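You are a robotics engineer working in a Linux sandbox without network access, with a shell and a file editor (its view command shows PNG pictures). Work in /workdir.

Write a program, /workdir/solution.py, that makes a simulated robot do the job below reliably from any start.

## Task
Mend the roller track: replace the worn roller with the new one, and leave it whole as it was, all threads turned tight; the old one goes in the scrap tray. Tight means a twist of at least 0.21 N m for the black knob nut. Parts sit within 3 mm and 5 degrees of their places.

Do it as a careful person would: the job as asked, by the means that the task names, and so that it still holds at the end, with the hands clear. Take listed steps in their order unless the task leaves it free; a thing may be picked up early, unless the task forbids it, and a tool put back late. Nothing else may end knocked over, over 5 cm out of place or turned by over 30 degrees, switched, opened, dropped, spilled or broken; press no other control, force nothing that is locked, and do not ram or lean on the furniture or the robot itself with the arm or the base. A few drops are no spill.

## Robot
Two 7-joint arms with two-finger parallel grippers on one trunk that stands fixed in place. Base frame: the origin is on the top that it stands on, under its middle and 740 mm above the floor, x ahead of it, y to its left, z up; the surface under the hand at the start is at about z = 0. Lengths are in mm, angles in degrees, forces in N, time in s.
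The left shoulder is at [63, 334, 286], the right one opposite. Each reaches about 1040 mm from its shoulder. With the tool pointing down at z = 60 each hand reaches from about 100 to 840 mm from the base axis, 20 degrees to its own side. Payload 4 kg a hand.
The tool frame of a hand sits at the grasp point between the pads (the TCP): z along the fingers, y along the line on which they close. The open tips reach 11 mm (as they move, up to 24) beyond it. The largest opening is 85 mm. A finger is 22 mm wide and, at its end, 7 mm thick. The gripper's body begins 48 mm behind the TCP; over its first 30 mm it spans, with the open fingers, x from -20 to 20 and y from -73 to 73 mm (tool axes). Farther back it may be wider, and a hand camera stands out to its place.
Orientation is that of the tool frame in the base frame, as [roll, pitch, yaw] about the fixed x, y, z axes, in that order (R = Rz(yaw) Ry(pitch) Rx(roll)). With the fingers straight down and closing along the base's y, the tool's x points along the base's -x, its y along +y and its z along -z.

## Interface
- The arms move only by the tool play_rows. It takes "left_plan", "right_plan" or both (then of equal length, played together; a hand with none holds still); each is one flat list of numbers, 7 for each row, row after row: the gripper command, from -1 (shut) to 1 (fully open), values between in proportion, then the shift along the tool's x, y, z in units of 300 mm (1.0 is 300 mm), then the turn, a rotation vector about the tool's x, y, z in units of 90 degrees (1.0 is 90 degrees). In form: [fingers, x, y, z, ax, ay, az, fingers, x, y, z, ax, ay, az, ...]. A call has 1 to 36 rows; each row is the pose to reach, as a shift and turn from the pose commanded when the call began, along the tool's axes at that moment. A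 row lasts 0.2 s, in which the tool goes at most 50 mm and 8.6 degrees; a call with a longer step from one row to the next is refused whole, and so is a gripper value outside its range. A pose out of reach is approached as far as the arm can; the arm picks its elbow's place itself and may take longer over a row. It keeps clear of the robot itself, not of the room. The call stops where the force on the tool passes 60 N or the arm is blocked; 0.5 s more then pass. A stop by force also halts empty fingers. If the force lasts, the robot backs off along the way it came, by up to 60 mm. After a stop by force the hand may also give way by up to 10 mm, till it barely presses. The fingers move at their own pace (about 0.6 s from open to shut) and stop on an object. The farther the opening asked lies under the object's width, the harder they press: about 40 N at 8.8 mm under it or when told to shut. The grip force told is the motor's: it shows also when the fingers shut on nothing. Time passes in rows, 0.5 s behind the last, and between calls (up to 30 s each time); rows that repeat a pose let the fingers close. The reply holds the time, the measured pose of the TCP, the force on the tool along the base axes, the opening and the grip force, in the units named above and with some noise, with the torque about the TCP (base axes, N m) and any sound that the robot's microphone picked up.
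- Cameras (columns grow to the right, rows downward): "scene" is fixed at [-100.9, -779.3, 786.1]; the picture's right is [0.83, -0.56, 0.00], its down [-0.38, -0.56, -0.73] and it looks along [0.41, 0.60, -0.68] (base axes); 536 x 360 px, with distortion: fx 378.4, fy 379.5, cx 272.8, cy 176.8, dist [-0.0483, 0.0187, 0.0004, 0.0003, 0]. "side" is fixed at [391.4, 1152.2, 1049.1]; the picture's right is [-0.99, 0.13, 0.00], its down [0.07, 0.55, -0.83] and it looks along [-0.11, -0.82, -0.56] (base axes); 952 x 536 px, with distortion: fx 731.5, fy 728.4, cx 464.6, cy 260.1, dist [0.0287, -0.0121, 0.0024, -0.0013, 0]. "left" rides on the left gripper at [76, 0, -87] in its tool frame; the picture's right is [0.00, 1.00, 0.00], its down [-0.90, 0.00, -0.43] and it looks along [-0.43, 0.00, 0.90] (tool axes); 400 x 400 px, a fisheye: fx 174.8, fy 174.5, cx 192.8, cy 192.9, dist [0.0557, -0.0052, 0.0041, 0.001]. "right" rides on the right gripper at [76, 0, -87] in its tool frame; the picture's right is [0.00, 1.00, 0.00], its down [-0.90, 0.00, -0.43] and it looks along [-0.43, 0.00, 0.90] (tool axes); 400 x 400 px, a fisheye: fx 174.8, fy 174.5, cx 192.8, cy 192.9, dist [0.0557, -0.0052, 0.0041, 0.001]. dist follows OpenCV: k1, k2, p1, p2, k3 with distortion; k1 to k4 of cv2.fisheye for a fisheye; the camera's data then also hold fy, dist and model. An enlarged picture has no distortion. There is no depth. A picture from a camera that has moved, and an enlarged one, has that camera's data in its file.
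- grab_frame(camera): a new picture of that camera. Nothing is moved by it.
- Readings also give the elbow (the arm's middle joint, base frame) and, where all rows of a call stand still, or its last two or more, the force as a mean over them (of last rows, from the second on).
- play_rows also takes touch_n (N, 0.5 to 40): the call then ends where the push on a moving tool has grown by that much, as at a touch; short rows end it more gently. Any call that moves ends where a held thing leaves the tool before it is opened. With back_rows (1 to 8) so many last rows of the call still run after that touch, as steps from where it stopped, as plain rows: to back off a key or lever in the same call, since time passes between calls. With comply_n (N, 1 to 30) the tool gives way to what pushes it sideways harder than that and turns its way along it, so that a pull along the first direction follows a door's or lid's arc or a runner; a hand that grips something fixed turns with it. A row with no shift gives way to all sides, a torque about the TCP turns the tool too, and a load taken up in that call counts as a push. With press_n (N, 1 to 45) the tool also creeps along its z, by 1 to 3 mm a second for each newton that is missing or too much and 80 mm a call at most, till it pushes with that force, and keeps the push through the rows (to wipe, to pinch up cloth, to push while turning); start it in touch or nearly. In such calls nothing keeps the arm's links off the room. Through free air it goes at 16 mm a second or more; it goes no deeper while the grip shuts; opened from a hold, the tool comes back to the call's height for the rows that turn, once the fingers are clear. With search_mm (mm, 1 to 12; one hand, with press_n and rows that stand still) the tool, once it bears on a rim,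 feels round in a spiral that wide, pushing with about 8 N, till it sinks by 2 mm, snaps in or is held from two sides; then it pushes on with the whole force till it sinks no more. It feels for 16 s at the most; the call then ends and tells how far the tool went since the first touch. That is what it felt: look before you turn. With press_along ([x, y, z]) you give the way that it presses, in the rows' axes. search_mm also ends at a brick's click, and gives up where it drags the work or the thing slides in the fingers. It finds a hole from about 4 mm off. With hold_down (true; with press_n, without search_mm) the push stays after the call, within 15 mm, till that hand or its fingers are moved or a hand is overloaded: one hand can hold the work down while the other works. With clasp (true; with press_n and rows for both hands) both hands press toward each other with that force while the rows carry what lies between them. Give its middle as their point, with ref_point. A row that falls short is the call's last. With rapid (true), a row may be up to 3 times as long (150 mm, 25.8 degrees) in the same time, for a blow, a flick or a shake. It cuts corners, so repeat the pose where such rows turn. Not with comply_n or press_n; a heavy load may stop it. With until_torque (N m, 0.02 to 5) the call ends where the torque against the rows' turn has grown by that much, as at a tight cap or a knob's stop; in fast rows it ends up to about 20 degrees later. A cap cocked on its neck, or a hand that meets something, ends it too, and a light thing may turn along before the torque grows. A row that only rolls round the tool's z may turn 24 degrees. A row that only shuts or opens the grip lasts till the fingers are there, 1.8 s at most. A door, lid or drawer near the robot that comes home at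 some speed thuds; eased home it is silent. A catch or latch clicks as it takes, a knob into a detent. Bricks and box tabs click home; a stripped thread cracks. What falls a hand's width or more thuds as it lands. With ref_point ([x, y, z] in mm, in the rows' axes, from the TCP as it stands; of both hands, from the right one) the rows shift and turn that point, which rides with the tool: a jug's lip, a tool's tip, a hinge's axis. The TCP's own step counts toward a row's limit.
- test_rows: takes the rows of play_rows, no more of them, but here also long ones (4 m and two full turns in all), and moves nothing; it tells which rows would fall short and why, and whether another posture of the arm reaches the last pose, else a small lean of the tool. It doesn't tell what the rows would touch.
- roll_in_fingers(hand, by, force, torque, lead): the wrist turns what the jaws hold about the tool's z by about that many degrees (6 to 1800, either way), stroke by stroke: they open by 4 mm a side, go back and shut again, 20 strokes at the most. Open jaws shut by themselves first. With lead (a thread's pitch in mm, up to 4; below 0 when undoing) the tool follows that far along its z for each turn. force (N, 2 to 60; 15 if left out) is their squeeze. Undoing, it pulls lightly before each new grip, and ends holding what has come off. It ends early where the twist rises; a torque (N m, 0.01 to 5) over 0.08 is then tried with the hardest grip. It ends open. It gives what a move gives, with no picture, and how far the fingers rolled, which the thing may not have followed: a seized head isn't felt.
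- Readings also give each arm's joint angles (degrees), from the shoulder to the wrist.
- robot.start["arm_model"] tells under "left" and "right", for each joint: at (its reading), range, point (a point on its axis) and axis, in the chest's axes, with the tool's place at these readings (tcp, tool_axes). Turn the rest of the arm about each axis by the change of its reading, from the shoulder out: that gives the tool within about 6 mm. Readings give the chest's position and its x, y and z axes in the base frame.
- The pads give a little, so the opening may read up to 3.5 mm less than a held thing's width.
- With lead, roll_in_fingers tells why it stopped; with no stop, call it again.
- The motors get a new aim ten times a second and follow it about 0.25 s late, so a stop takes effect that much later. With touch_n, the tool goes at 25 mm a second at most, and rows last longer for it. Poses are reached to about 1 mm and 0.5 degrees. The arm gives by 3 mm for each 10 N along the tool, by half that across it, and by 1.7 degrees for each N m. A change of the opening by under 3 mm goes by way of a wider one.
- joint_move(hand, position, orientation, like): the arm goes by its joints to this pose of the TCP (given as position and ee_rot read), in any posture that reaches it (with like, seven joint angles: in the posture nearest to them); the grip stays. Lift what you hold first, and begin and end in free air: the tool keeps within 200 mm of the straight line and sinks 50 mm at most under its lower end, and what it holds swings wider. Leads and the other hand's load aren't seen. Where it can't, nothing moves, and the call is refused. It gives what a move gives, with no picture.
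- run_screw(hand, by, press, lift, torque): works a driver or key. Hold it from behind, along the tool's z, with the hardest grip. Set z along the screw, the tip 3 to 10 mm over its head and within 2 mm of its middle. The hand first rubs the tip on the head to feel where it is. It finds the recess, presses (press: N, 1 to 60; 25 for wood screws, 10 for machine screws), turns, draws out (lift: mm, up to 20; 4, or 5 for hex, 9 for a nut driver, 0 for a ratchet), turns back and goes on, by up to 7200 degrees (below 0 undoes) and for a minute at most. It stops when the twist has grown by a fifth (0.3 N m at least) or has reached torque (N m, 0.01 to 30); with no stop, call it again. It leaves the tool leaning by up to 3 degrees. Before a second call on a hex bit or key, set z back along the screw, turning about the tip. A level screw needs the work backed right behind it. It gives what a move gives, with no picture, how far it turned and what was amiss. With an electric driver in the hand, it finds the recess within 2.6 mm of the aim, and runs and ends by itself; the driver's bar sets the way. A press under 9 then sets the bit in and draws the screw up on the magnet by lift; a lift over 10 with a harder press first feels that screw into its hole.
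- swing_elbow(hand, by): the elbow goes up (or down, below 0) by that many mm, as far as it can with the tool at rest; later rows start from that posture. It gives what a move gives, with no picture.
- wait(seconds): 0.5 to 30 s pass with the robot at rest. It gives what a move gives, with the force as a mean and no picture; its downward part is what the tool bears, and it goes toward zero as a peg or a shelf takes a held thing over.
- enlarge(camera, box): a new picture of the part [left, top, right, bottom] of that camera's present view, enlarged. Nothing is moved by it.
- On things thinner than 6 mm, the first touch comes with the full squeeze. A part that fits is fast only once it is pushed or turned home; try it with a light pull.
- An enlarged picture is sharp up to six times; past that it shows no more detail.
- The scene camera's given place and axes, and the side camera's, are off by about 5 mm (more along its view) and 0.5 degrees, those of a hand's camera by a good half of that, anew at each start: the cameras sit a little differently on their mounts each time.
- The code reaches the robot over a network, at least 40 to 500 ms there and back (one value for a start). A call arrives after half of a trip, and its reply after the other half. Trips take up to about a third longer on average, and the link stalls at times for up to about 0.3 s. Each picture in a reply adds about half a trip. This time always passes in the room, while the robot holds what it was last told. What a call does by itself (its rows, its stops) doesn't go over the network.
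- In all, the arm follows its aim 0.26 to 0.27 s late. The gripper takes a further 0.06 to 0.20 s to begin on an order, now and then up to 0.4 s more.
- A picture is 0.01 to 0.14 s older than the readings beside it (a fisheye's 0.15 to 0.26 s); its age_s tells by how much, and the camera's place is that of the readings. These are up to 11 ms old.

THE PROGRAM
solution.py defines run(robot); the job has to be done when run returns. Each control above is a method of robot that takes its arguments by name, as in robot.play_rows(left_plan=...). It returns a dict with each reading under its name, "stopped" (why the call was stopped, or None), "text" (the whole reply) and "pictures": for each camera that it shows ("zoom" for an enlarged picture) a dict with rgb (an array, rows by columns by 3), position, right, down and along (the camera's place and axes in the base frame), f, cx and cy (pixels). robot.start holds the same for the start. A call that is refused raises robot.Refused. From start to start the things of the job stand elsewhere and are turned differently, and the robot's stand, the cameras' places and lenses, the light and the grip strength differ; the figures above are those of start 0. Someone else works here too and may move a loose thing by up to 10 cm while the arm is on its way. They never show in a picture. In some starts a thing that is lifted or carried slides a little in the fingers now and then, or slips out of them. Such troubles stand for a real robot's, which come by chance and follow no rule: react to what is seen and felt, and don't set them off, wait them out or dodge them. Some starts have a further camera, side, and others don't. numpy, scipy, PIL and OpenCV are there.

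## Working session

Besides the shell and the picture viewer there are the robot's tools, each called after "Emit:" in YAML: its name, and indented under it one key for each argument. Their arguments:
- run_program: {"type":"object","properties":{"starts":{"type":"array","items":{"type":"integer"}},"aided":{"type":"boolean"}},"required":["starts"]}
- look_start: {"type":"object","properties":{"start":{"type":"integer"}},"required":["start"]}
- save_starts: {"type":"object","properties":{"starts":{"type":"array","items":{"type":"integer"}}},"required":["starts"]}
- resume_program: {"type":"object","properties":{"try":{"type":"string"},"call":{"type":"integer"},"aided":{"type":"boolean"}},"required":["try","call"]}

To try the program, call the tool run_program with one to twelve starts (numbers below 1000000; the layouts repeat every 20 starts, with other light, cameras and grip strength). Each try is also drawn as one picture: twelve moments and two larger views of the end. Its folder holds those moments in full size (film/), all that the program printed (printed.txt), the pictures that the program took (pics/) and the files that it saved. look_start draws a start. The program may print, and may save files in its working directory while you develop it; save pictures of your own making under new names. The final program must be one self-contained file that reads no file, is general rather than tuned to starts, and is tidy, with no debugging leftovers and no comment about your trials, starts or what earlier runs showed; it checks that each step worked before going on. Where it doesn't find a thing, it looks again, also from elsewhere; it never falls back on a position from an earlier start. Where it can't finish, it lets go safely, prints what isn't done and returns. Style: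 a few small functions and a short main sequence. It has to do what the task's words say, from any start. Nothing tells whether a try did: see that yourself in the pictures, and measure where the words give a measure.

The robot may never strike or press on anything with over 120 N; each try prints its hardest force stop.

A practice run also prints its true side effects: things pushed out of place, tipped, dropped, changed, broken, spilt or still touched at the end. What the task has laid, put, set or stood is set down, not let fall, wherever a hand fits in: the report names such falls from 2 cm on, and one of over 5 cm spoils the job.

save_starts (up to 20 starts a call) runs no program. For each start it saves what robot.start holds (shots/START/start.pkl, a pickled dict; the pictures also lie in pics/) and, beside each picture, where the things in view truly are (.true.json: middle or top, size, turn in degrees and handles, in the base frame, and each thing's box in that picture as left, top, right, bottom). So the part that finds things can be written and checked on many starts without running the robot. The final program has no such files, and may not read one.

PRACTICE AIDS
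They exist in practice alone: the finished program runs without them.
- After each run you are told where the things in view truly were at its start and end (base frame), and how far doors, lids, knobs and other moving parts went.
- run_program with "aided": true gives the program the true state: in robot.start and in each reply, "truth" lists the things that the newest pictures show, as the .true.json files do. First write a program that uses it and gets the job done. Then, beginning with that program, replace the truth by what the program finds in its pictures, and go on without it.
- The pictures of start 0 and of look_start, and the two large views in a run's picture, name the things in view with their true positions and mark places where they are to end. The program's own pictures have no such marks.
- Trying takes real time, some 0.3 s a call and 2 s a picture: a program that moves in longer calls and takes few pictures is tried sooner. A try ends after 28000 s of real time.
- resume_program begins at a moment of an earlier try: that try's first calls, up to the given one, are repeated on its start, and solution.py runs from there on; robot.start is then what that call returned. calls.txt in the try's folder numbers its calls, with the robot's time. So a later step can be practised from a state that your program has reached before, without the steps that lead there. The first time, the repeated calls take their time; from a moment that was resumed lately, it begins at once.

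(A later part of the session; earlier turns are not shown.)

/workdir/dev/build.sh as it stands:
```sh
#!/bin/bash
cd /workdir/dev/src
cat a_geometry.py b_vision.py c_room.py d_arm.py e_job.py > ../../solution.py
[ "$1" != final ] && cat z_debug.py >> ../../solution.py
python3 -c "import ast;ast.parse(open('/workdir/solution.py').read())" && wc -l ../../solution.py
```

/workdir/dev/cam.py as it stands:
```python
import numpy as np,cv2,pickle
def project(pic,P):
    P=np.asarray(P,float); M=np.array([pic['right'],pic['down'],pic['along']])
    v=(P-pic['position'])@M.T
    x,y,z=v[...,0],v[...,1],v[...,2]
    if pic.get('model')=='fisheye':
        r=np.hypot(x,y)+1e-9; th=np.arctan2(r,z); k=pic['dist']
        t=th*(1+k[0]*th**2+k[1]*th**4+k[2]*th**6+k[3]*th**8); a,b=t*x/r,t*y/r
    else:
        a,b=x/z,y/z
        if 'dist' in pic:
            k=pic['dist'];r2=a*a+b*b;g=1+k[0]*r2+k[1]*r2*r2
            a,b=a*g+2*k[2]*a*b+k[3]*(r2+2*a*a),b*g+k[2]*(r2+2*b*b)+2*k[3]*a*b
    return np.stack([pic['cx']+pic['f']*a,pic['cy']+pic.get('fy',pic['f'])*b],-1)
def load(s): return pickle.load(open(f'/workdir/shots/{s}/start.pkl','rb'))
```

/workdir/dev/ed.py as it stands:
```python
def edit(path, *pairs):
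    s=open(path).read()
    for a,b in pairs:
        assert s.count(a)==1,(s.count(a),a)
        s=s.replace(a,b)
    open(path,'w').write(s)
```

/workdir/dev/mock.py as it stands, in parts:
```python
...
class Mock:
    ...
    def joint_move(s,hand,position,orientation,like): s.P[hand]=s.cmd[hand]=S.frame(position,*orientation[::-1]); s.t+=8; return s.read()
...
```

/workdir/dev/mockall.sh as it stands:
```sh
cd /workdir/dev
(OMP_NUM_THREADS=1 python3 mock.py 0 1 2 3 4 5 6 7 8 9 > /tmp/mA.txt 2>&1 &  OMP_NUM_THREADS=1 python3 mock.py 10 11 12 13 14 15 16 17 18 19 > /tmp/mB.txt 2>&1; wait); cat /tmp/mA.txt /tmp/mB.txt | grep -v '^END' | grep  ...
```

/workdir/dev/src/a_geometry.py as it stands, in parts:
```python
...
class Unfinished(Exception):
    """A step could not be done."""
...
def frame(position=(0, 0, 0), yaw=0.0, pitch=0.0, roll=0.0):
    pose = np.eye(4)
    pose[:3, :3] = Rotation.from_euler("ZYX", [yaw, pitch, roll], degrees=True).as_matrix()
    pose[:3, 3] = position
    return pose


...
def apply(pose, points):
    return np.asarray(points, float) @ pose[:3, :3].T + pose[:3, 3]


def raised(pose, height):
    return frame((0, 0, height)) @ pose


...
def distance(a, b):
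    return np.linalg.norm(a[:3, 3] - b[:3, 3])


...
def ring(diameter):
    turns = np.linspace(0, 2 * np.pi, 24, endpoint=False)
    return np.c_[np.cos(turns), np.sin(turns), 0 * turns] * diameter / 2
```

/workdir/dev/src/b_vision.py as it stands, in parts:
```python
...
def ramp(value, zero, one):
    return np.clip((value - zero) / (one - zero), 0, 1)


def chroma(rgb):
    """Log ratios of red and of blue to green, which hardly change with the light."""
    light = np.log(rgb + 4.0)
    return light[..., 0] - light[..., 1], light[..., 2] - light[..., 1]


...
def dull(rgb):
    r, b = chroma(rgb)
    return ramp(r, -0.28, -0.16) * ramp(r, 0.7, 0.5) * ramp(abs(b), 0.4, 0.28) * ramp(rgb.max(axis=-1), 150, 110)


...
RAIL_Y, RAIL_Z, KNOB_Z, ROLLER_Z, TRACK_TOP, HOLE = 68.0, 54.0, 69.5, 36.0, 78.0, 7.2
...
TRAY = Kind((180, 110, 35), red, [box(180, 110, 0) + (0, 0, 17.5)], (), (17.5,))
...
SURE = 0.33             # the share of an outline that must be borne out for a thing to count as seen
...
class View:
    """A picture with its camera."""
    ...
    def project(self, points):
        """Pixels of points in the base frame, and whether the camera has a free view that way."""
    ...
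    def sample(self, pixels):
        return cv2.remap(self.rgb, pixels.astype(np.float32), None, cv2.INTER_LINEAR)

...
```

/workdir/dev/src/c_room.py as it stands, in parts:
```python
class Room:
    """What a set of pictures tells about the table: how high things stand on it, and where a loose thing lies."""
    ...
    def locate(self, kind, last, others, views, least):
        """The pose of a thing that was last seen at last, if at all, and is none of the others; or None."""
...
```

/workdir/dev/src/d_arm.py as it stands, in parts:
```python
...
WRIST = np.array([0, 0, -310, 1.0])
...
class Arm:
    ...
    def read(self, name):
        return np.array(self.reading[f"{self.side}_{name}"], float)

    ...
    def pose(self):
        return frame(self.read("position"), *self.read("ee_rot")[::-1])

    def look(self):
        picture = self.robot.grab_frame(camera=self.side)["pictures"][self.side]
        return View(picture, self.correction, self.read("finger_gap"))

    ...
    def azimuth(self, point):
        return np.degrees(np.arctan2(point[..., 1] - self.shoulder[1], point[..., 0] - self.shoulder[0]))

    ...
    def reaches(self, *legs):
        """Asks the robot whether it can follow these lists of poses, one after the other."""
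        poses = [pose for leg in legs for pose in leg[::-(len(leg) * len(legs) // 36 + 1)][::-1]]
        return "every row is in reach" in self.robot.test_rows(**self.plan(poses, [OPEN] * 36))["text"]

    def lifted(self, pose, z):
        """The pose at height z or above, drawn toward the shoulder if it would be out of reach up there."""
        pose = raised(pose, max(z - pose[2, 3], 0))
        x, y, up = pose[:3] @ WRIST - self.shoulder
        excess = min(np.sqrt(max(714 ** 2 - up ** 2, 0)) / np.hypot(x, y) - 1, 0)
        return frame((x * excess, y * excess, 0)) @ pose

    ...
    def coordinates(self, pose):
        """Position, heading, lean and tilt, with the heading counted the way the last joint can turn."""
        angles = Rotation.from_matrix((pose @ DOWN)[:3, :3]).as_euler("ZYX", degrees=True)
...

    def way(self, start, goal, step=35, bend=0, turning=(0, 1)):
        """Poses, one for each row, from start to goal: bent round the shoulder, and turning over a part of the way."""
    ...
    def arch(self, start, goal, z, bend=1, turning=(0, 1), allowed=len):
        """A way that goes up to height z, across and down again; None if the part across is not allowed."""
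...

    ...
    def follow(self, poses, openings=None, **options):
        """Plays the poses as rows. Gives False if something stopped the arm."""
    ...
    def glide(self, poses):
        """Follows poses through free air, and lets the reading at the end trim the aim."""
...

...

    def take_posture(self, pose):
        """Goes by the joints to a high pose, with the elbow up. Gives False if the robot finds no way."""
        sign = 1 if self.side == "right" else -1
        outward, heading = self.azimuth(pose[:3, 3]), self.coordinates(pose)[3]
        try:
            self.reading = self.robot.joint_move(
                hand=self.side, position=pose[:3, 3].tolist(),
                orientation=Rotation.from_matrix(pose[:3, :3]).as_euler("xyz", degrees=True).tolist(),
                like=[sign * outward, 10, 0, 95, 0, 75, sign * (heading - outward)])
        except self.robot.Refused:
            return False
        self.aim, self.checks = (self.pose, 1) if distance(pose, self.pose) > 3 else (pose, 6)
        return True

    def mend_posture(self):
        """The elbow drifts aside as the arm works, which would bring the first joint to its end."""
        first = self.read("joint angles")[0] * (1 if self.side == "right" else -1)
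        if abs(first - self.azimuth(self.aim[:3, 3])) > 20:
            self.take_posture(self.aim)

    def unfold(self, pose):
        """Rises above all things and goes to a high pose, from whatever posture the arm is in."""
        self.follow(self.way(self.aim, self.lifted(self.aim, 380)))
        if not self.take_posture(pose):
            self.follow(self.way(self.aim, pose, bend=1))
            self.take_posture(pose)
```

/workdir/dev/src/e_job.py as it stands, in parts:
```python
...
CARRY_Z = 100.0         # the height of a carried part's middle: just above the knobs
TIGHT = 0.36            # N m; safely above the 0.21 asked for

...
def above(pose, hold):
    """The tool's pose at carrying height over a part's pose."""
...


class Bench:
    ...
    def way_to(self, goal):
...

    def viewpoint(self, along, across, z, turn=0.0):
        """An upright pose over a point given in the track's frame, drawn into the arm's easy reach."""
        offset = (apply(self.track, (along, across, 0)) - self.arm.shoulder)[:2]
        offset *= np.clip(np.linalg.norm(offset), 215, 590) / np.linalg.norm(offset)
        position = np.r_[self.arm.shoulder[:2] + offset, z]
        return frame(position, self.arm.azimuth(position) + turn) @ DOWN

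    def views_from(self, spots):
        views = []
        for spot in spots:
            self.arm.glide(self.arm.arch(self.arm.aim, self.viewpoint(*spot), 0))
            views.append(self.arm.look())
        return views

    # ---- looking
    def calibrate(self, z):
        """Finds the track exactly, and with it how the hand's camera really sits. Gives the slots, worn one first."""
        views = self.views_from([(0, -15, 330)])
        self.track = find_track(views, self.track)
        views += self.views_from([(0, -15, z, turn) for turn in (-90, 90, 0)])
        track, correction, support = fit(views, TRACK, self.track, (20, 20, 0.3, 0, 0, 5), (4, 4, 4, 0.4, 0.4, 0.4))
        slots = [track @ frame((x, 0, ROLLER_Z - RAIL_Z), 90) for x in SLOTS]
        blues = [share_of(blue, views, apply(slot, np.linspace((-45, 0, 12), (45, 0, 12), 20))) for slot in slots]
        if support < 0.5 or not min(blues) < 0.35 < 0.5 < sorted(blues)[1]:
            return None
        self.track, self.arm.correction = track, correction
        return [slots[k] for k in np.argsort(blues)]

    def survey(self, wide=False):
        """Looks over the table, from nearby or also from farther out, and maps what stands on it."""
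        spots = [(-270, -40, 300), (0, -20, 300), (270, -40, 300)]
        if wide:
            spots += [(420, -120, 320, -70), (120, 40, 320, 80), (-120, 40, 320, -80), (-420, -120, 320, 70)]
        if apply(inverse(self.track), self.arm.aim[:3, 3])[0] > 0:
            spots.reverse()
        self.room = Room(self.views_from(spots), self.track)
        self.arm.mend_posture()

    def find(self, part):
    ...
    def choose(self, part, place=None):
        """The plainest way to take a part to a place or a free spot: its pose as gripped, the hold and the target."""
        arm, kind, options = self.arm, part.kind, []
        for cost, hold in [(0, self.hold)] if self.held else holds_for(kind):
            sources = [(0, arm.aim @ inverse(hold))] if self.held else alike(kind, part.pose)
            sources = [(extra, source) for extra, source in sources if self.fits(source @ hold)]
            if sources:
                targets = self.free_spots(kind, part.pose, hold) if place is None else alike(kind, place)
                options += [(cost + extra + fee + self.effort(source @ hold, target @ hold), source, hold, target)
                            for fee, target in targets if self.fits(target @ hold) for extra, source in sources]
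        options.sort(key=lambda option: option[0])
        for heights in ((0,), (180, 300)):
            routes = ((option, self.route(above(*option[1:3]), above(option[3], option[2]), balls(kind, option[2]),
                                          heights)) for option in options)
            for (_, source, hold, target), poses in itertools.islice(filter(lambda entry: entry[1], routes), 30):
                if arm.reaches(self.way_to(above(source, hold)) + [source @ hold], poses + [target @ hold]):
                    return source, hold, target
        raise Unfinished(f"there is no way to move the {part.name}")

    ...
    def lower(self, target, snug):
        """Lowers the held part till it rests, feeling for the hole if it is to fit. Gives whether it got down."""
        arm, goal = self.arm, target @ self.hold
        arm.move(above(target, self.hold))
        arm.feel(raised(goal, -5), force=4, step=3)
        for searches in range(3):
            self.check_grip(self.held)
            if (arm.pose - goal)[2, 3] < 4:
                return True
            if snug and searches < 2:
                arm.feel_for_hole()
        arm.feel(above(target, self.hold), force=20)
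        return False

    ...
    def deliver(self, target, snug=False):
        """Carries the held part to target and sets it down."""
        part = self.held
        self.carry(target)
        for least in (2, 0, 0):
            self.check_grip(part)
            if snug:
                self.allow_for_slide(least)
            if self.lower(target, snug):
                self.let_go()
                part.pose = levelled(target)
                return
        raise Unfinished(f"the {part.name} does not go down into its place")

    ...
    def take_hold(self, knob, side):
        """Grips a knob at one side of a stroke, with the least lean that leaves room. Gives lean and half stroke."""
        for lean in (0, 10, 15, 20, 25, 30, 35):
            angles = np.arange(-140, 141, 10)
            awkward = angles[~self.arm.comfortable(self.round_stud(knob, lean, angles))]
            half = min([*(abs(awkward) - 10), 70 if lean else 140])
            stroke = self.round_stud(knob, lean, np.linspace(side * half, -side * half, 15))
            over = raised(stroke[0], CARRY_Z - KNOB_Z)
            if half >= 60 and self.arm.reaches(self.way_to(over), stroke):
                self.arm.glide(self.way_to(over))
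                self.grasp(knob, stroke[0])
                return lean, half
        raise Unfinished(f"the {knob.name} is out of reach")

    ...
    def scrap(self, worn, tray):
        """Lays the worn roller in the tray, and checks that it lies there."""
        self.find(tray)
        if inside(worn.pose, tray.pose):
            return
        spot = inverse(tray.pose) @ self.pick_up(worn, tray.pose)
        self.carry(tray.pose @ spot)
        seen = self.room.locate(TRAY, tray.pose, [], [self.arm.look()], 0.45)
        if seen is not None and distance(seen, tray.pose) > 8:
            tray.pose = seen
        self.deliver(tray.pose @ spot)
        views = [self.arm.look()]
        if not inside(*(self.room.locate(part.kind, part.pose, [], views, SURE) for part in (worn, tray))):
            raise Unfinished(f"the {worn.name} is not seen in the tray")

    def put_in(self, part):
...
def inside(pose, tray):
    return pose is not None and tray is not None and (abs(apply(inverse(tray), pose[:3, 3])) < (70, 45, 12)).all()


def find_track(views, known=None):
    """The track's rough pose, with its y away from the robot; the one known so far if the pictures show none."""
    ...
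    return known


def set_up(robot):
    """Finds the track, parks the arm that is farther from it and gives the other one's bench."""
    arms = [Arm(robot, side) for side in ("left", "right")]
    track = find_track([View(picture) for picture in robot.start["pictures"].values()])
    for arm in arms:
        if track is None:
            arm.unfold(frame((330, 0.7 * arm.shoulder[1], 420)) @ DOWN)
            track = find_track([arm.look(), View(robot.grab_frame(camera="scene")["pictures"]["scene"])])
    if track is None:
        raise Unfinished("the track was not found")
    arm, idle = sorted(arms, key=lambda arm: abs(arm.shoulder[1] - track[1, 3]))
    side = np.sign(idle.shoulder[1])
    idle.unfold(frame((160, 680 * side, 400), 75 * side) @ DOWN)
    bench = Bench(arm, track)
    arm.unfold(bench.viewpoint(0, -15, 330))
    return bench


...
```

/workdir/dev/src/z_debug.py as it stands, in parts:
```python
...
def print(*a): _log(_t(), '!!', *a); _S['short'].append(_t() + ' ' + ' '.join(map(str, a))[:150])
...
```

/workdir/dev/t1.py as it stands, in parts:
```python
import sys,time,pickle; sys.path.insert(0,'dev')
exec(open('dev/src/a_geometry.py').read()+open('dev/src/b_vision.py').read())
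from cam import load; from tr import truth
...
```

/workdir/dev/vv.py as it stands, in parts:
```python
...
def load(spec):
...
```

View /tmp/m1.png

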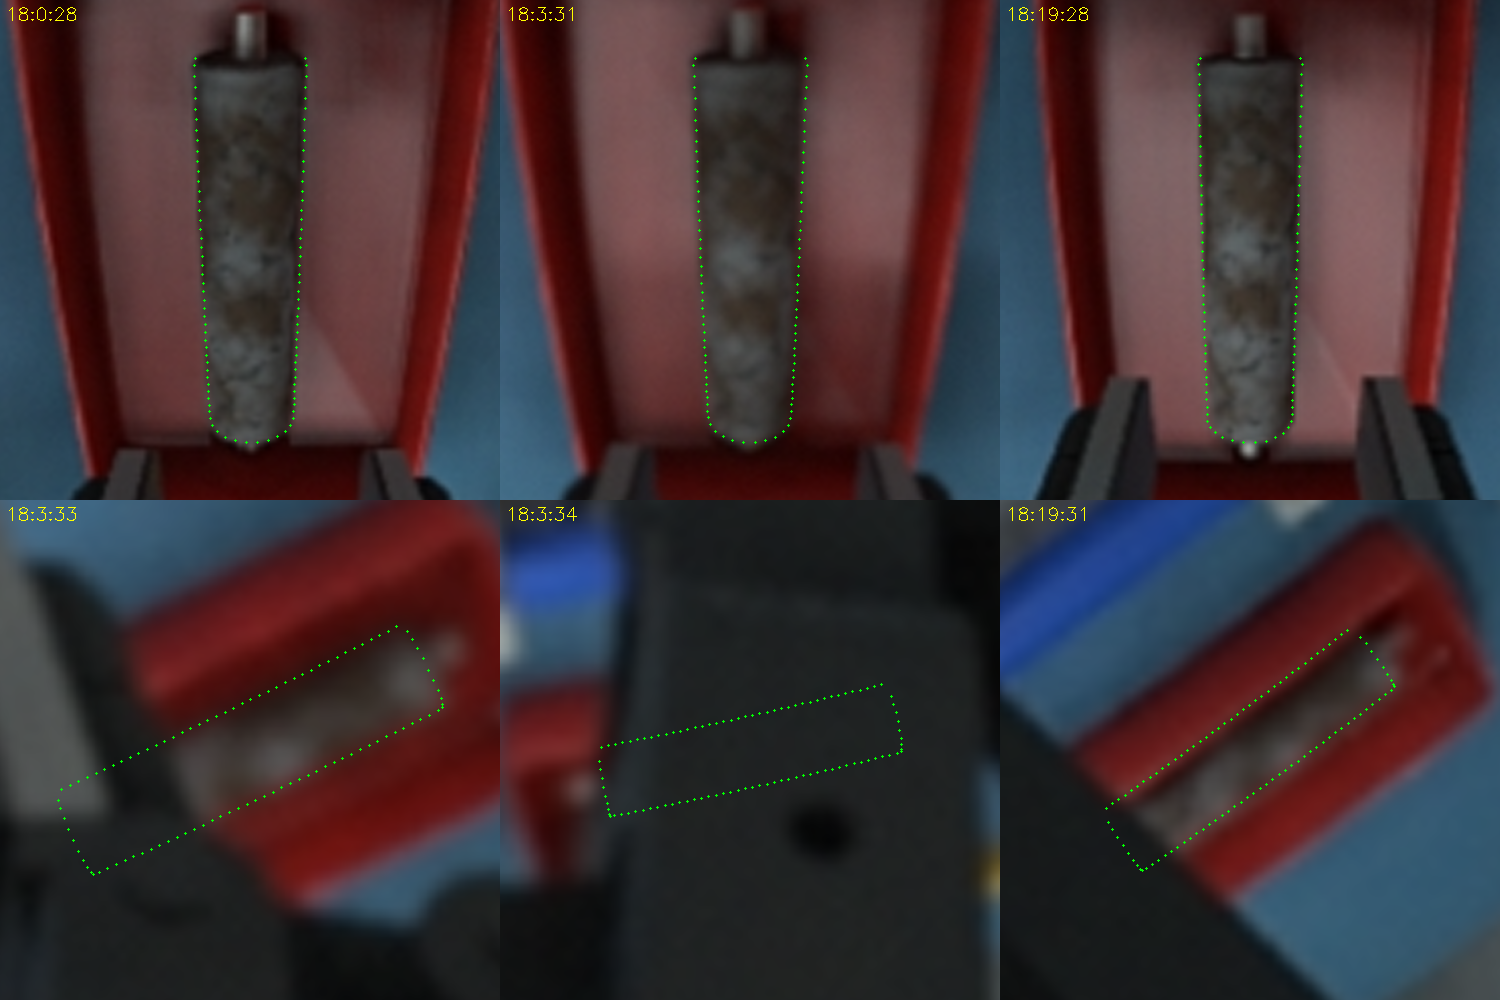

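View /tmp/m2.png

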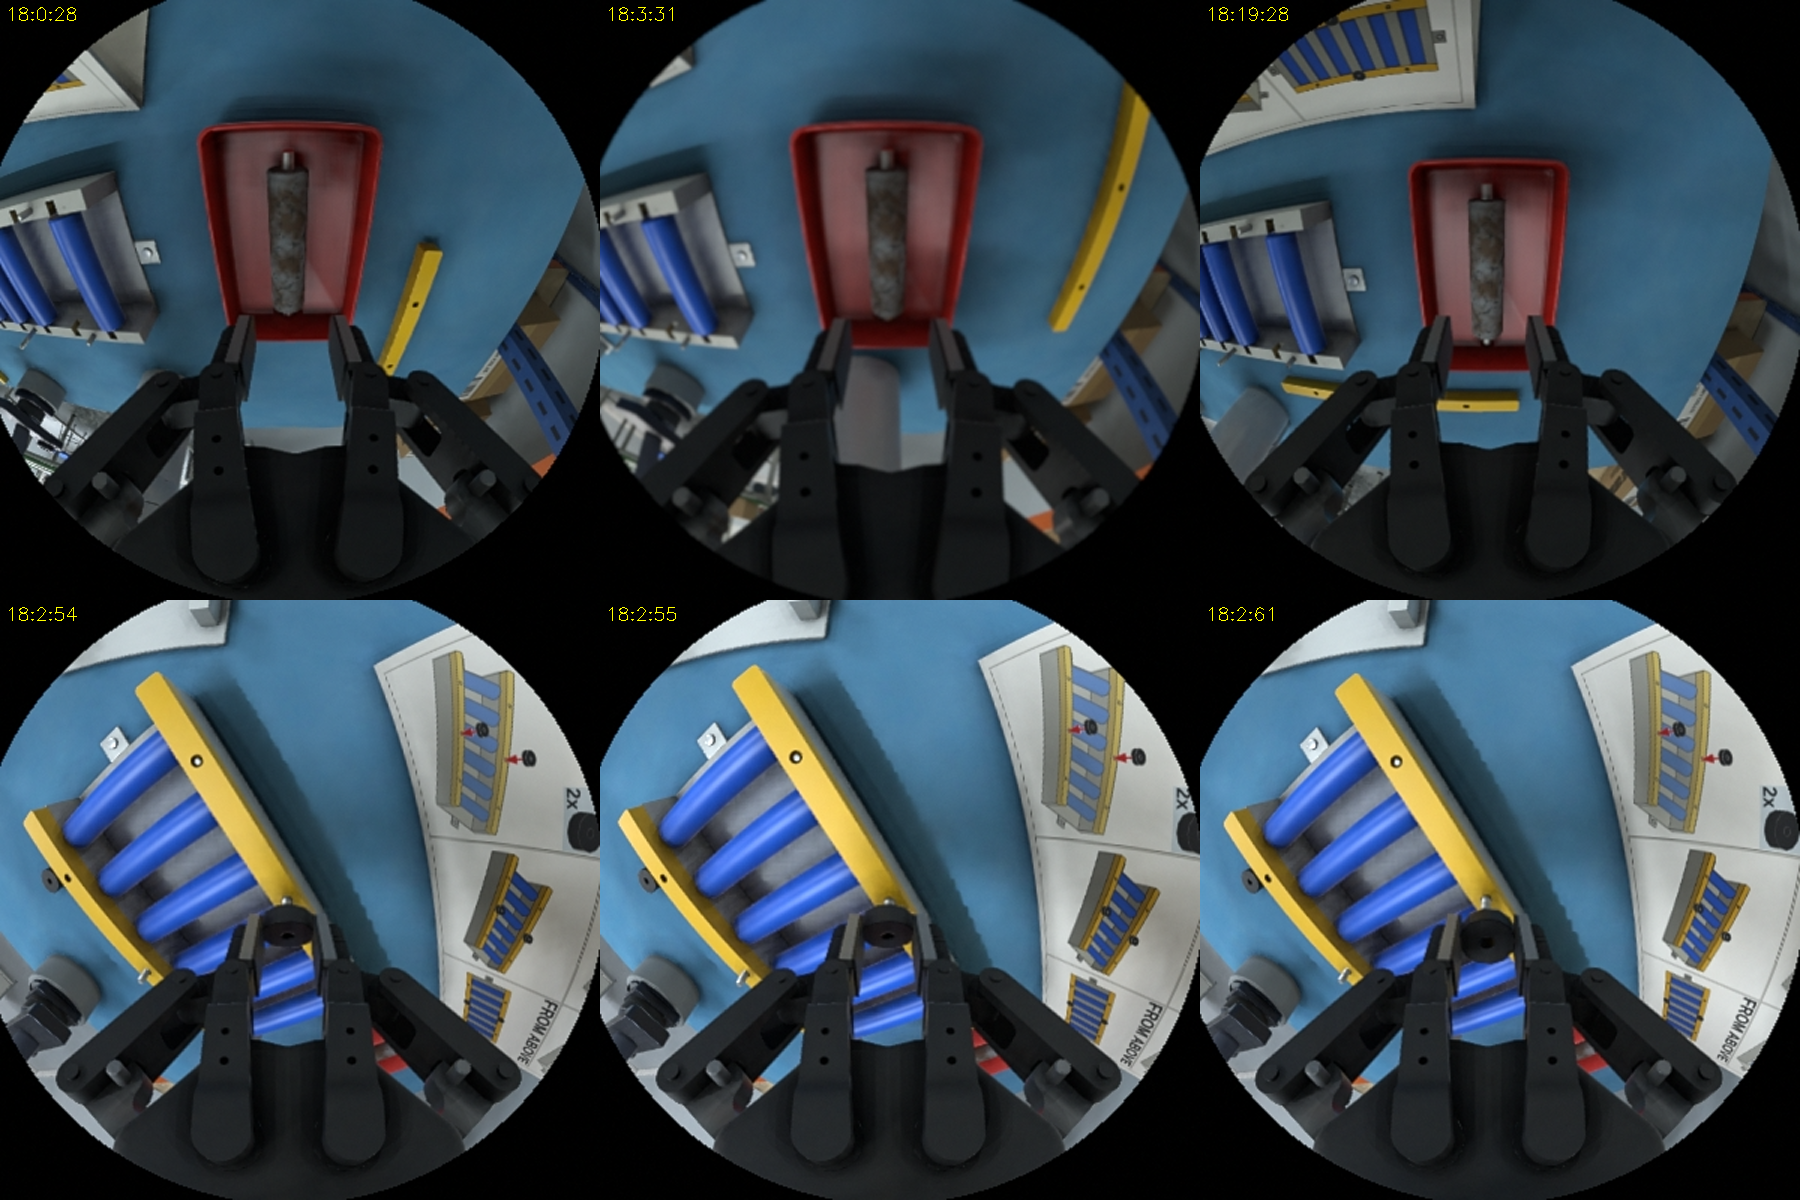

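```bash
cd /workdir/dev && cat > c2.py <<'EOF'
import glob,sys
from ov import *
for key,n in (('worn','worn roller'),('knob','black knob nut')):
  for run in sorted(glob.glob('/workdir/runs/01[58]_start*')):
    R=[];F=[];RS=[]
    for f in sorted(glob.glob(run+'/v*.pkl')):
        d=pickle.load(open(f,'rb'))
        if not d.get('truth') or 'gap' not in d and 0: continue
        v=View(d['pic'],d['corr'],d.get('gap',0))
        for t in d['truth']:
            if t['name']==n and 'centre' in t and t['centre'][2]<20:
                P=frame(t['centre'],t['yaw']+90)
                pts=apply(P,np.linspace((-45,0,0),(45,0,0),20) if key=='worn' else ring(18)+(0,0,7.5))
                px,seen=v.project(pts)
                if seen.mean()<0.8: continue
                near=np.linalg.norm(v.pose[:3,3]-P[:3,3])<260
                (R if near else RS).append(chroma(v.sample(px[None]))[0][0][seen])
                if key=='worn' and near:
                    px,seen=v.project(apply(P,np.vstack([np.linspace((-45,y,-14),(45,y,-14),20) for y in(-25,25)])))
                    F.append(chroma(v.sample(px[None]))[0][0][seen])
    q=lambda a: np.percentile(np.concatenate(a),[5,50,95]).round(2) if a else None
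    print(key,run[-12:],'near',q(R),'far',q(RS),'floor',q(F))
EOF
python3 c2.py
```

```text
worn s/015_start0 near None far [0.04 0.12 0.24] floor None
worn s/015_start1 near None far [-0.01  0.07  0.18] floor None
worn /015_start12 near None far [0.01 0.14 0.22] floor None
worn /015_start13 near None far [0.04 0.16 0.23] floor None
worn /015_start14 near None far None floor None
worn /015_start18 near None far [0.09 0.18 0.29] floor None
worn /015_start19 near None far None floor None
worn s/015_start2 near None far None floor None
worn s/015_start3 near None far None floor None
worn s/015_start4 near None far [-0.01  0.07  0.17] floor None
worn s/015_start7 near None far [0.07 0.19 0.28] floor None
worn s/015_start9 near None far [-0.01  0.09  0.18] floor None
worn s/018_start0 near [-0.06  0.04  0.14] far [-0.03  0.08  0.16] floor [0.31 0.41 0.53]
worn /018_start19 near [-0.05  0.04  0.13] far [-0.03  0.06  0.13] floor [0.23 0.29 0.35]
worn s/018_start2 near [-0.04  0.05  0.14] far [-0.02  0.07  0.22] floor [0.25 0.28 0.35]
worn s/018_start3 near [-0.03  0.07  0.16] far [-0.    0.09  0.16] floor [0.3  0.41 0.75]
knob s/015_start0 near [-0.09 -0.08 -0.06] far [-0.28 -0.1  -0.04] floor None
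knob s/015_start1 near [-0.25 -0.09 -0.06] far [-0.25 -0.1  -0.07] floor None
knob /015_start12 near [-0.27 -0.07 -0.05] far [-0.23 -0.1  -0.05] floor None
knob /015_start13 near None far [-0.2  -0.11 -0.03] floor None
knob /015_start14 near None far [-0.3  -0.15 -0.09] floor None
knob /015_start18 near [-0.02 -0.01  0.01] far [-0.27 -0.04  0.  ] floor None
knob /015_start19 near None far None floor None
knob s/015_start2 near [-0.08 -0.06 -0.05] far [-0.3  -0.12 -0.06] floor None
knob s/015_start3 near None far [-0.26 -0.11 -0.06] floor None
knob s/015_start4 near [-0.13 -0.1  -0.08] far [-0.25 -0.12 -0.01] floor None
knob s/015_start7 near [-0.01  0.01  0.06] far [-0.25 -0.04  0.05] floor None
knob s/015_start9 near [-0.1  -0.08 -0.07] far [-0.33 -0.16 -0.07] floor None
knob s/018_start0 near [-0.09 -0.07 -0.04] far [-0.21 -0.1   0.1 ] floor None
knob /018_start19 near [-0.12 -0.08 -0.06] far [-0.32 -0.11 -0.06] floor None
knob s/018_start2 near [-0.08 -0.07 -0.04] far [-0.28 -0.1  -0.04] floor None
knob s/018_start3 near None far [-0.26 -0.11 -0.05] floor None
```

```bash
cd /workdir/dev && cat ed.py && cat > e1.py <<'EOF'
from ed import edit
edit('src/a_geometry.py', ("ramp(r, 0.7, 0.5)", "ramp(r, 0.5, 0.3)"))
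s=open('src/d_arm.py').read()
a=s.index("    def take_posture(self, pose):")
s=s[:a]+'''    def take_posture(self, pose):
        """Goes by the joints to a high pose, with the elbow up. Gives False if the robot finds no way."""
        sign = 1 if self.side == "right" else -1
        outward, heading = self.azimuth(pose[:3] @ WRIST), self.coordinates(pose)[3]
        try:
            self.reading = self.robot.joint_move(
                hand=self.side, position=pose[:3, 3].tolist(),
                orientation=Rotation.from_matrix(pose[:3, :3]).as_euler("xyz", degrees=True).tolist(),
                like=[sign * outward, 10, 0, 95, 0, 75, sign * (heading - outward)])
        except self.robot.Refused:
            return False
        self.aim, self.checks = (self.pose, 1) if distance(pose, self.pose) > 3 else (pose, 6)
        return True

    def travel(self, pose):
        """Takes the empty hand up and across to a high pose, or as near as it gets.

        It goes by the joints, since in rows the elbow drifts aside till the first joint is at its end.
        """
        if self.aim[2, 3] < pose[2, 3] - 10:
            self.follow(self.way(self.aim, self.lifted(self.aim, pose[2, 3])))
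        if not self.take_posture(pose):
            self.follow(self.way(self.aim, pose, bend=1))
            self.take_posture(pose)
'''
open('src/d_arm.py','w').write(s)
edit('src/e_job.py',
('''TIGHT = 0.36 ''','''TRAVEL_Z = 320.0        # the height at which the empty hand goes across: above the leaflet
TIGHT = 0.36 '''),
('''    def viewpoint(self, along, across, z, turn=0.0):
        """An upright pose over a point given in the track's frame, drawn into the arm's easy reach."""
''','''    def approach(self, pose, *legs):
        """Takes the hand, if empty, high over a pose. Gives whether it can go down to it and on along the legs."""
        if not self.held:
            self.arm.travel(self.arm.lifted(pose, TRAVEL_Z))
        return self.arm.reaches(self.way_to(raised(pose, 0 if self.held else 30)) + [pose], *legs)

    def viewpoint(self, along, across, turn=0.0, z=TRAVEL_Z):
        """An upright pose over a point given in the track's frame, drawn into the arm's easy reach."""
'''),
('''    def views_from(self, spots):
        views = []
        for spot in spots:
            self.arm.glide(self.arm.arch(self.arm.aim, self.viewpoint(*spot), 0))
            views.append(self.arm.look())
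        return views
''','''    def view_from(self, *spot):
        self.arm.travel(self.viewpoint(*spot))
        return self.arm.look()
'''),
('''        views = self.views_from([(0, -15, 330)])
        self.track = find_track(views, self.track)
        views += self.views_from([(0, -15, z, turn) for turn in (-90, 90, 0)])
''','''        views = [self.view_from(0, -15)]
        self.track = find_track(views, self.track)
        for turn in (-90, 90, 0):
            self.arm.glide(self.arm.arch(self.arm.aim, self.viewpoint(0, -15, turn, z), 0))
            views.append(self.arm.look())
'''),
('''        spots = [(-270, -40, 300), (0, -20, 300), (270, -40, 300)]
        if wide:
            spots += [(420, -120, 320, -70), (120, 40, 320, 80), (-120, 40, 320, -80), (-420, -120, 320, 70)]
''','''        spots = [(-270, -40), (0, -20), (270, -40)]
        if wide:
            spots += [(420, -120, -70), (120, 40, 80), (-120, 40, -80), (-420, -120, 70)]
'''),
('''        self.room = Room(self.views_from(spots), self.track)
        self.arm.mend_posture()
''','''        self.room = Room([self.view_from(*spot) for spot in spots], self.track)
'''),
('''                if arm.reaches(self.way_to(above(source, hold)) + [source @ hold], poses + [target @ hold]):''',
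 '''                if self.approach(source @ hold, poses + [target @ hold]):'''),
('''            if (arm.pose - goal)[2, 3] < 4:''','''            if (arm.pose - goal)[2, 3] < (4 if snug else 12):       # the part may have slid down in the fingers'''),
('''        for least in (2, 0, 0):''','''        for least in (2, 0):'''),
('''            over = raised(stroke[0], CARRY_Z - KNOB_Z)
            if half >= 60 and self.arm.reaches(self.way_to(over), stroke):
                self.arm.glide(self.way_to(over))
''','''            if half >= 60 and self.approach(stroke[0], stroke):
                self.arm.glide(self.way_to(raised(stroke[0], CARRY_Z - KNOB_Z)))
'''),
('''        """Lays the worn roller in the tray, and checks that it lies there."""''','''        """Lays the worn roller in the tray, and checks that the tray is still round it."""'''),
('''        views = [self.arm.look()]
        if not inside(*(self.room.locate(part.kind, part.pose, [], views, SURE) for part in (worn, tray))):
            raise Unfinished(f"the {worn.name} is not seen in the tray")
''','''        if not inside(worn.pose, self.room.locate(TRAY, tray.pose, [], [self.arm.look()], SURE)):
            raise Unfinished(f"the {worn.name} is not in the tray")
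'''),
('''    return pose is not None and tray is not None and (abs''','''    return tray is not None and (abs'''),
('''arm.unfold(frame((330''','''arm.travel(frame((330'''),
('''    idle.unfold(''','''    idle.travel('''),
('''    arm.unfold(bench.viewpoint(0, -15, 330))''','''    arm.travel(bench.viewpoint(0, -15, z=380))'''),
)
EOF
python3 e1.py && ./build.sh && cat mockall.sh && sed -n 1,200p mock.py | head -150
```

```text
def edit(path, *pairs):
    s=open(path).read()
    for a,b in pairs:
        assert s.count(a)==1,(s.count(a),a)
        s=s.replace(a,b)
    open(path,'w').write(s)Traceback (most recent call last):
  File "/workdir/dev/e1.py", line 2, in <module>
    edit('src/a_geometry.py', ("ramp(r, 0.7, 0.5)", "ramp(r, 0.5, 0.3)"))
    ~~~~^^^^^^^^^^^^^^^^^^^^^^^^^^^^^^^^^^^^^^^^^^^^^^^^^^^^^^^^^^^^^^^^^
  File "/workdir/dev/ed.py", line 4, in edit
    assert s.count(a)==1,(s.count(a),a)
           ^^^^^^^^^^^^^
AssertionError: (0, 'ramp(r, 0.7, 0.5)')
```

```bash
cd /workdir/dev && grep -n "0.7, 0.5" src/*.py; sed -i "s#edit('src/a_geometry.py', (\"ramp(r, 0.7#edit('src/b_vision.py', (\"ramp(r, 0.7#" e1.py && python3 e1.py && sed -i "s/^_trace(Arm, 'take_posture'.*/_trace(Arm, 'take_posture', lambda s, a, o: (s.side, o, s.coordinates(a[0]), s.read('joint angles').round()))/" src/z_debug.py && ./build.sh && cat mockall.sh && cat mock.py | head -120
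```

```text
src/b_vision.py:30:    return ramp(r, -0.28, -0.16) * ramp(r, 0.7, 0.5) * ramp(abs(b), 0.4, 0.28) * ramp(rgb.max(axis=-1), 150, 110)
1038 ../../solution.py
cd /workdir/dev
(OMP_NUM_THREADS=1 python3 mock.py 0 1 2 3 4 5 6 7 8 9 > /tmp/mA.txt 2>&1 &  OMP_NUM_THREADS=1 python3 mock.py 10 11 12 13 14 15 16 17 18 19 > /tmp/mB.txt 2>&1; wait); cat /tmp/mA.txt /tmp/mB.txt | grep -v '^END' | grep -v '^ *$' | cut -c1-160 | uniq -f1
"""A crude kinematic stand-in for the robot: only for catching Python errors and looking at plans."""
import sys,os,importlib.util,itertools; sys.path.insert(0,'/workdir/dev')
import numpy as np,cv2
from cam import load; from tr import truth
spec=importlib.util.spec_from_file_location('sol','/workdir/solution.py'); S=importlib.util.module_from_spec(spec); sys.modules['sol']=S; spec.loader.exec_module(S)
from scipy.spatial.transform import Rotation as Rot
class Refused(Exception): pass
class Mock:
    Refused=Refused
    def __init__(s,k):
        s.start=d=load(k); s.t=0; s.calls=0
        s.P={n:S.frame(d[n+'_position'],*d[n+'_ee_rot'][::-1]) for n in ('left','right')}
        s.cmd=dict(s.P); s.gap={'left':85,'right':85}; s.held=None; s.tz=0
        s.mount={n:S.inverse(s.P[n])@S.View(d['pictures'][n]).pose for n in s.P}
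        T=truth(k); s.obj=[]; c=np.mean([t['centre'] for t in T if t['name']=='black knob nut'],0); s.c=c
        add=lambda name,solid,col,pose,w=0:s.obj.append(dict(name=name,solid=solid,col=col,pose=pose,w=w,turn=0))
        add('frame',S.box(320,154,20),(120,120,125),S.frame((c[0],c[1],10),-90))
        for y in (-68,68):
            add('wall',S.box(320,18,20)+(0,0,6),(150,150,150),S.frame((c[0]+y,c[1],30),-90))
            add('rail',S.RAIL.solids[0],(190,160,50),S.frame((c[0]+y,c[1],54),-90),18)
            add('knob',np.vstack([S.ring(28)+(0,0,7.5),S.ring(26)+(0,0,0)]),(45,45,48),S.frame((c[0]+y,c[1],69.5),-90),27); s.obj[-1]['home']=s.obj[-1]['pose']
        add('mat',S.box(880,2000,0),(75,120,148),S.frame((325,c[1]+390,-0.01))); s.obj[-1]['low']=2
        add('other',S.box(250,400,30),(150,110,80),S.frame((280,c[1]+700,15)))
        for y in S.SLOTS: add('roller',S.ROLLER.solids[0],(80,72,66) if y==-75 else (50,85,175),S.frame((c[0],c[1]+y,36)),28)
        for t in T:
            if t['name']=='roller' and t['centre'][2]<32:
                add('roller',S.ROLLER.solids[0],(50,85,175),S.frame(t['centre'],t['yaw']+90),28); add('rest',S.box(160,60,8),(170,170,175),S.frame((*t['centre'][:2],4),t['yaw']+90))
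            if t['name']=='leaflet': add('leaflet',np.array([(x,y,z) for x in(-210,210) for y,z in((-96,0),(96,0),(96,265))],float),(220,220,215),S.frame((*t['centre'][:2],0),t['yaw']))
        tr=[t for t in T if t['name']=='scrap tray'] or [dict(centre=(c[0]+10,c[1]-300),yaw=-90)]
        add('tray',S.box(180,110,4),(170,50,50),S.frame((*tr[0]['centre'][:2],33),tr[0]['yaw']+90)); s.obj[-1]['low']=1
    def read(s,stopped=None):
        r=dict(stopped=stopped,text='',time_s=s.t); s.calls+=1
        for n in s.P:
            r.update({n+'_position':s.P[n][:3,3].tolist(),n+'_ee_rot':Rot.from_matrix(s.P[n][:3,:3]).as_euler('xyz',degrees=True).tolist(),n+'_finger_gap':s.gap[n],n+'_contact_force':[0,0,0],n+'_ft_torque':[0,0,s.tz],n+'_joint angles':[np.degrees(np.arctan2(s.P[n][1,3]+330,s.P[n][0,3]-60))]*7})
        return r
    def wait(s,seconds): s.t+=seconds+.3; return s.read()
    def joint_move(s,hand,position,orientation,like): s.P[hand]=s.cmd[hand]=S.frame(position,*orientation[::-1]); s.t+=8; return s.read()
    def test_rows(s,**k): assert len(list(k.values())[0])<=36*7; return dict(text='every row is in reach')
    def play_rows(s,left_plan=None,right_plan=None,touch_n=None,until_torque=None,press_n=None,**k):
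        n='left' if left_plan else 'right'; rows=np.reshape(left_plan or right_plan,(-1,7)); assert len(rows)<=36
        base=s.cmd[n]; last=np.eye(4); s.t+=.8
        for r in rows:
            M=S.motion(np.r_[r[1:4]*300,r[4:]*90]); d=S.vector_of(S.inverse(last)@M); last=M; s.t+=.2
            roll=np.abs(d[:5]).max()<1e-2
            if np.linalg.norm(d[:3])>50 or np.linalg.norm(d[3:])>(24 if roll else 8.6): raise Refused(str(d))
            new=base@M; dyaw=S.wrap(S.yaw_of(new)-S.yaw_of(s.cmd[n])); s.cmd[n]=s.P[n]=new; g=(r[0]+1)*42.5
            if g>30: 
                if s.held and s.held['name']=='knob' and S.distance(s.held['pose'],s.held['home'])<14 and s.held['turn']>=2160: s.held['turn']=2159; s.held['pose']=S.raised(s.held['home'],6)
                s.held=None; s.gap[n]=g; s.tz=0
            elif not s.held:
                tip=S.apply(new,(0,0,19)); o=[o for o in s.obj if o['w'] and (abs(S.apply(S.inverse(o['pose']),tip))<np.ptp(o['solid'],axis=0)/2+4).all()]
                if o: s.held=o[0]; s.rel=S.inverse(new)@o[0]['pose']
                s.gap[n]=o[0]['w'] if o else 0
            h=s.held
            if h and h['name']=='knob' and h['turn']<2160:
                h['turn']+=dyaw; h['pose']=S.raised(h['home'],h['turn']/360); s.tz=max(0,-h['turn']*.01) if dyaw<=0 else 0
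                s.P[n]=S.raised(new,(h['pose']-new@s.rel)[2,3]*.8)
                if until_torque and s.tz>until_torque: s.cmd[n]=s.P[n]; return s.read('torque')
            elif h: h['pose']=new@s.rel
        h=s.held
        if touch_n and h and s.cmd[n][2,3]<base[2,3]-10:
            s.cmd[n]=s.P[n]=S.raised(s.P[n],5); h['pose']=S.raised(h['pose'],5); return s.read('touch')
        return s.read()
    def grab_frame(s,camera):
        cam=s.P[camera]@s.mount[camera]; pic=dict(s.start['pictures'][camera],position=cam[:3,3],right=cam[:3,0],down=cam[:3,1],along=cam[:3,2]); v=S.View(pic)
        im=np.zeros((1600,1600,3),np.uint8); im[:]=(110,110,110)
        for o in sorted(s.obj,key=lambda o:-o['low'] if o.get('low') else o['pose'][2,3]):
            rays=S.apply(o['pose'],o['solid'])-v.pose[:3,3]; cs=o['solid'][cv2.convexHull((rays[:,:2]/np.maximum(-rays[:,2:],1)).astype(np.float32),returnPoints=False).ravel()]
            pts=np.vstack([np.linspace(a,b,30) for a,b in zip(cs,np.roll(cs,-1,0))]); px,_=v.project(S.apply(o['pose'],pts))
            cv2.fillPoly(im,[(px*64+24).astype(np.int32)],o['col'],8,4)
            for h in {'rail':S.RAIL.holes,'knob':S.KNOB.holes}.get(o['name'],()):
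                cv2.fillPoly(im,[(v.project(S.apply(o['pose'],S.ring(7.2)+h))[0]*64+24).astype(np.int32)],(10,10,10),8,4)
        pic['rgb']=cv2.resize(im,(400,400),interpolation=cv2.INTER_AREA); s.t+=.5; return dict(pictures={camera:pic})
if __name__=='__main__':
    for k in sys.argv[1:]:
        import time; t=time.time(); os.makedirs(f'/tmp/mock/{k}',exist_ok=True); os.chdir(f'/tmp/mock/{k}')
        m=Mock(int(k)); print('=====',k); S._S.update(n=0,log=[],short=[]); S.run(m); print('time %.0f calls %d real %.0f'%(m.t,m.calls,time.time()-t))
```

```bash
cd /workdir/dev && sed -i 's/self.way_to(raised(pose, 0 if self.held else 30)) + \[pose\]/self.way_to(raised(pose, 30)) + [pose]/' src/e_job.py && ./build.sh && (OMP_NUM_THREADS=1 python3 mock.py 3 & OMP_NUM_THREADS=1 python3 mock.py 13; wait)
```

```text
1038 ../../solution.py
===== 3
 
END 1021.9 searches 0
time 1022 calls 240 real 34
===== 13
 635.0 Trouble: the new roller is not gripped where it should be.
 683.5 Trouble: the new roller is not gripped where it should be. 
END 1314.7 searches 0
time 1315 calls 310 real 41
```

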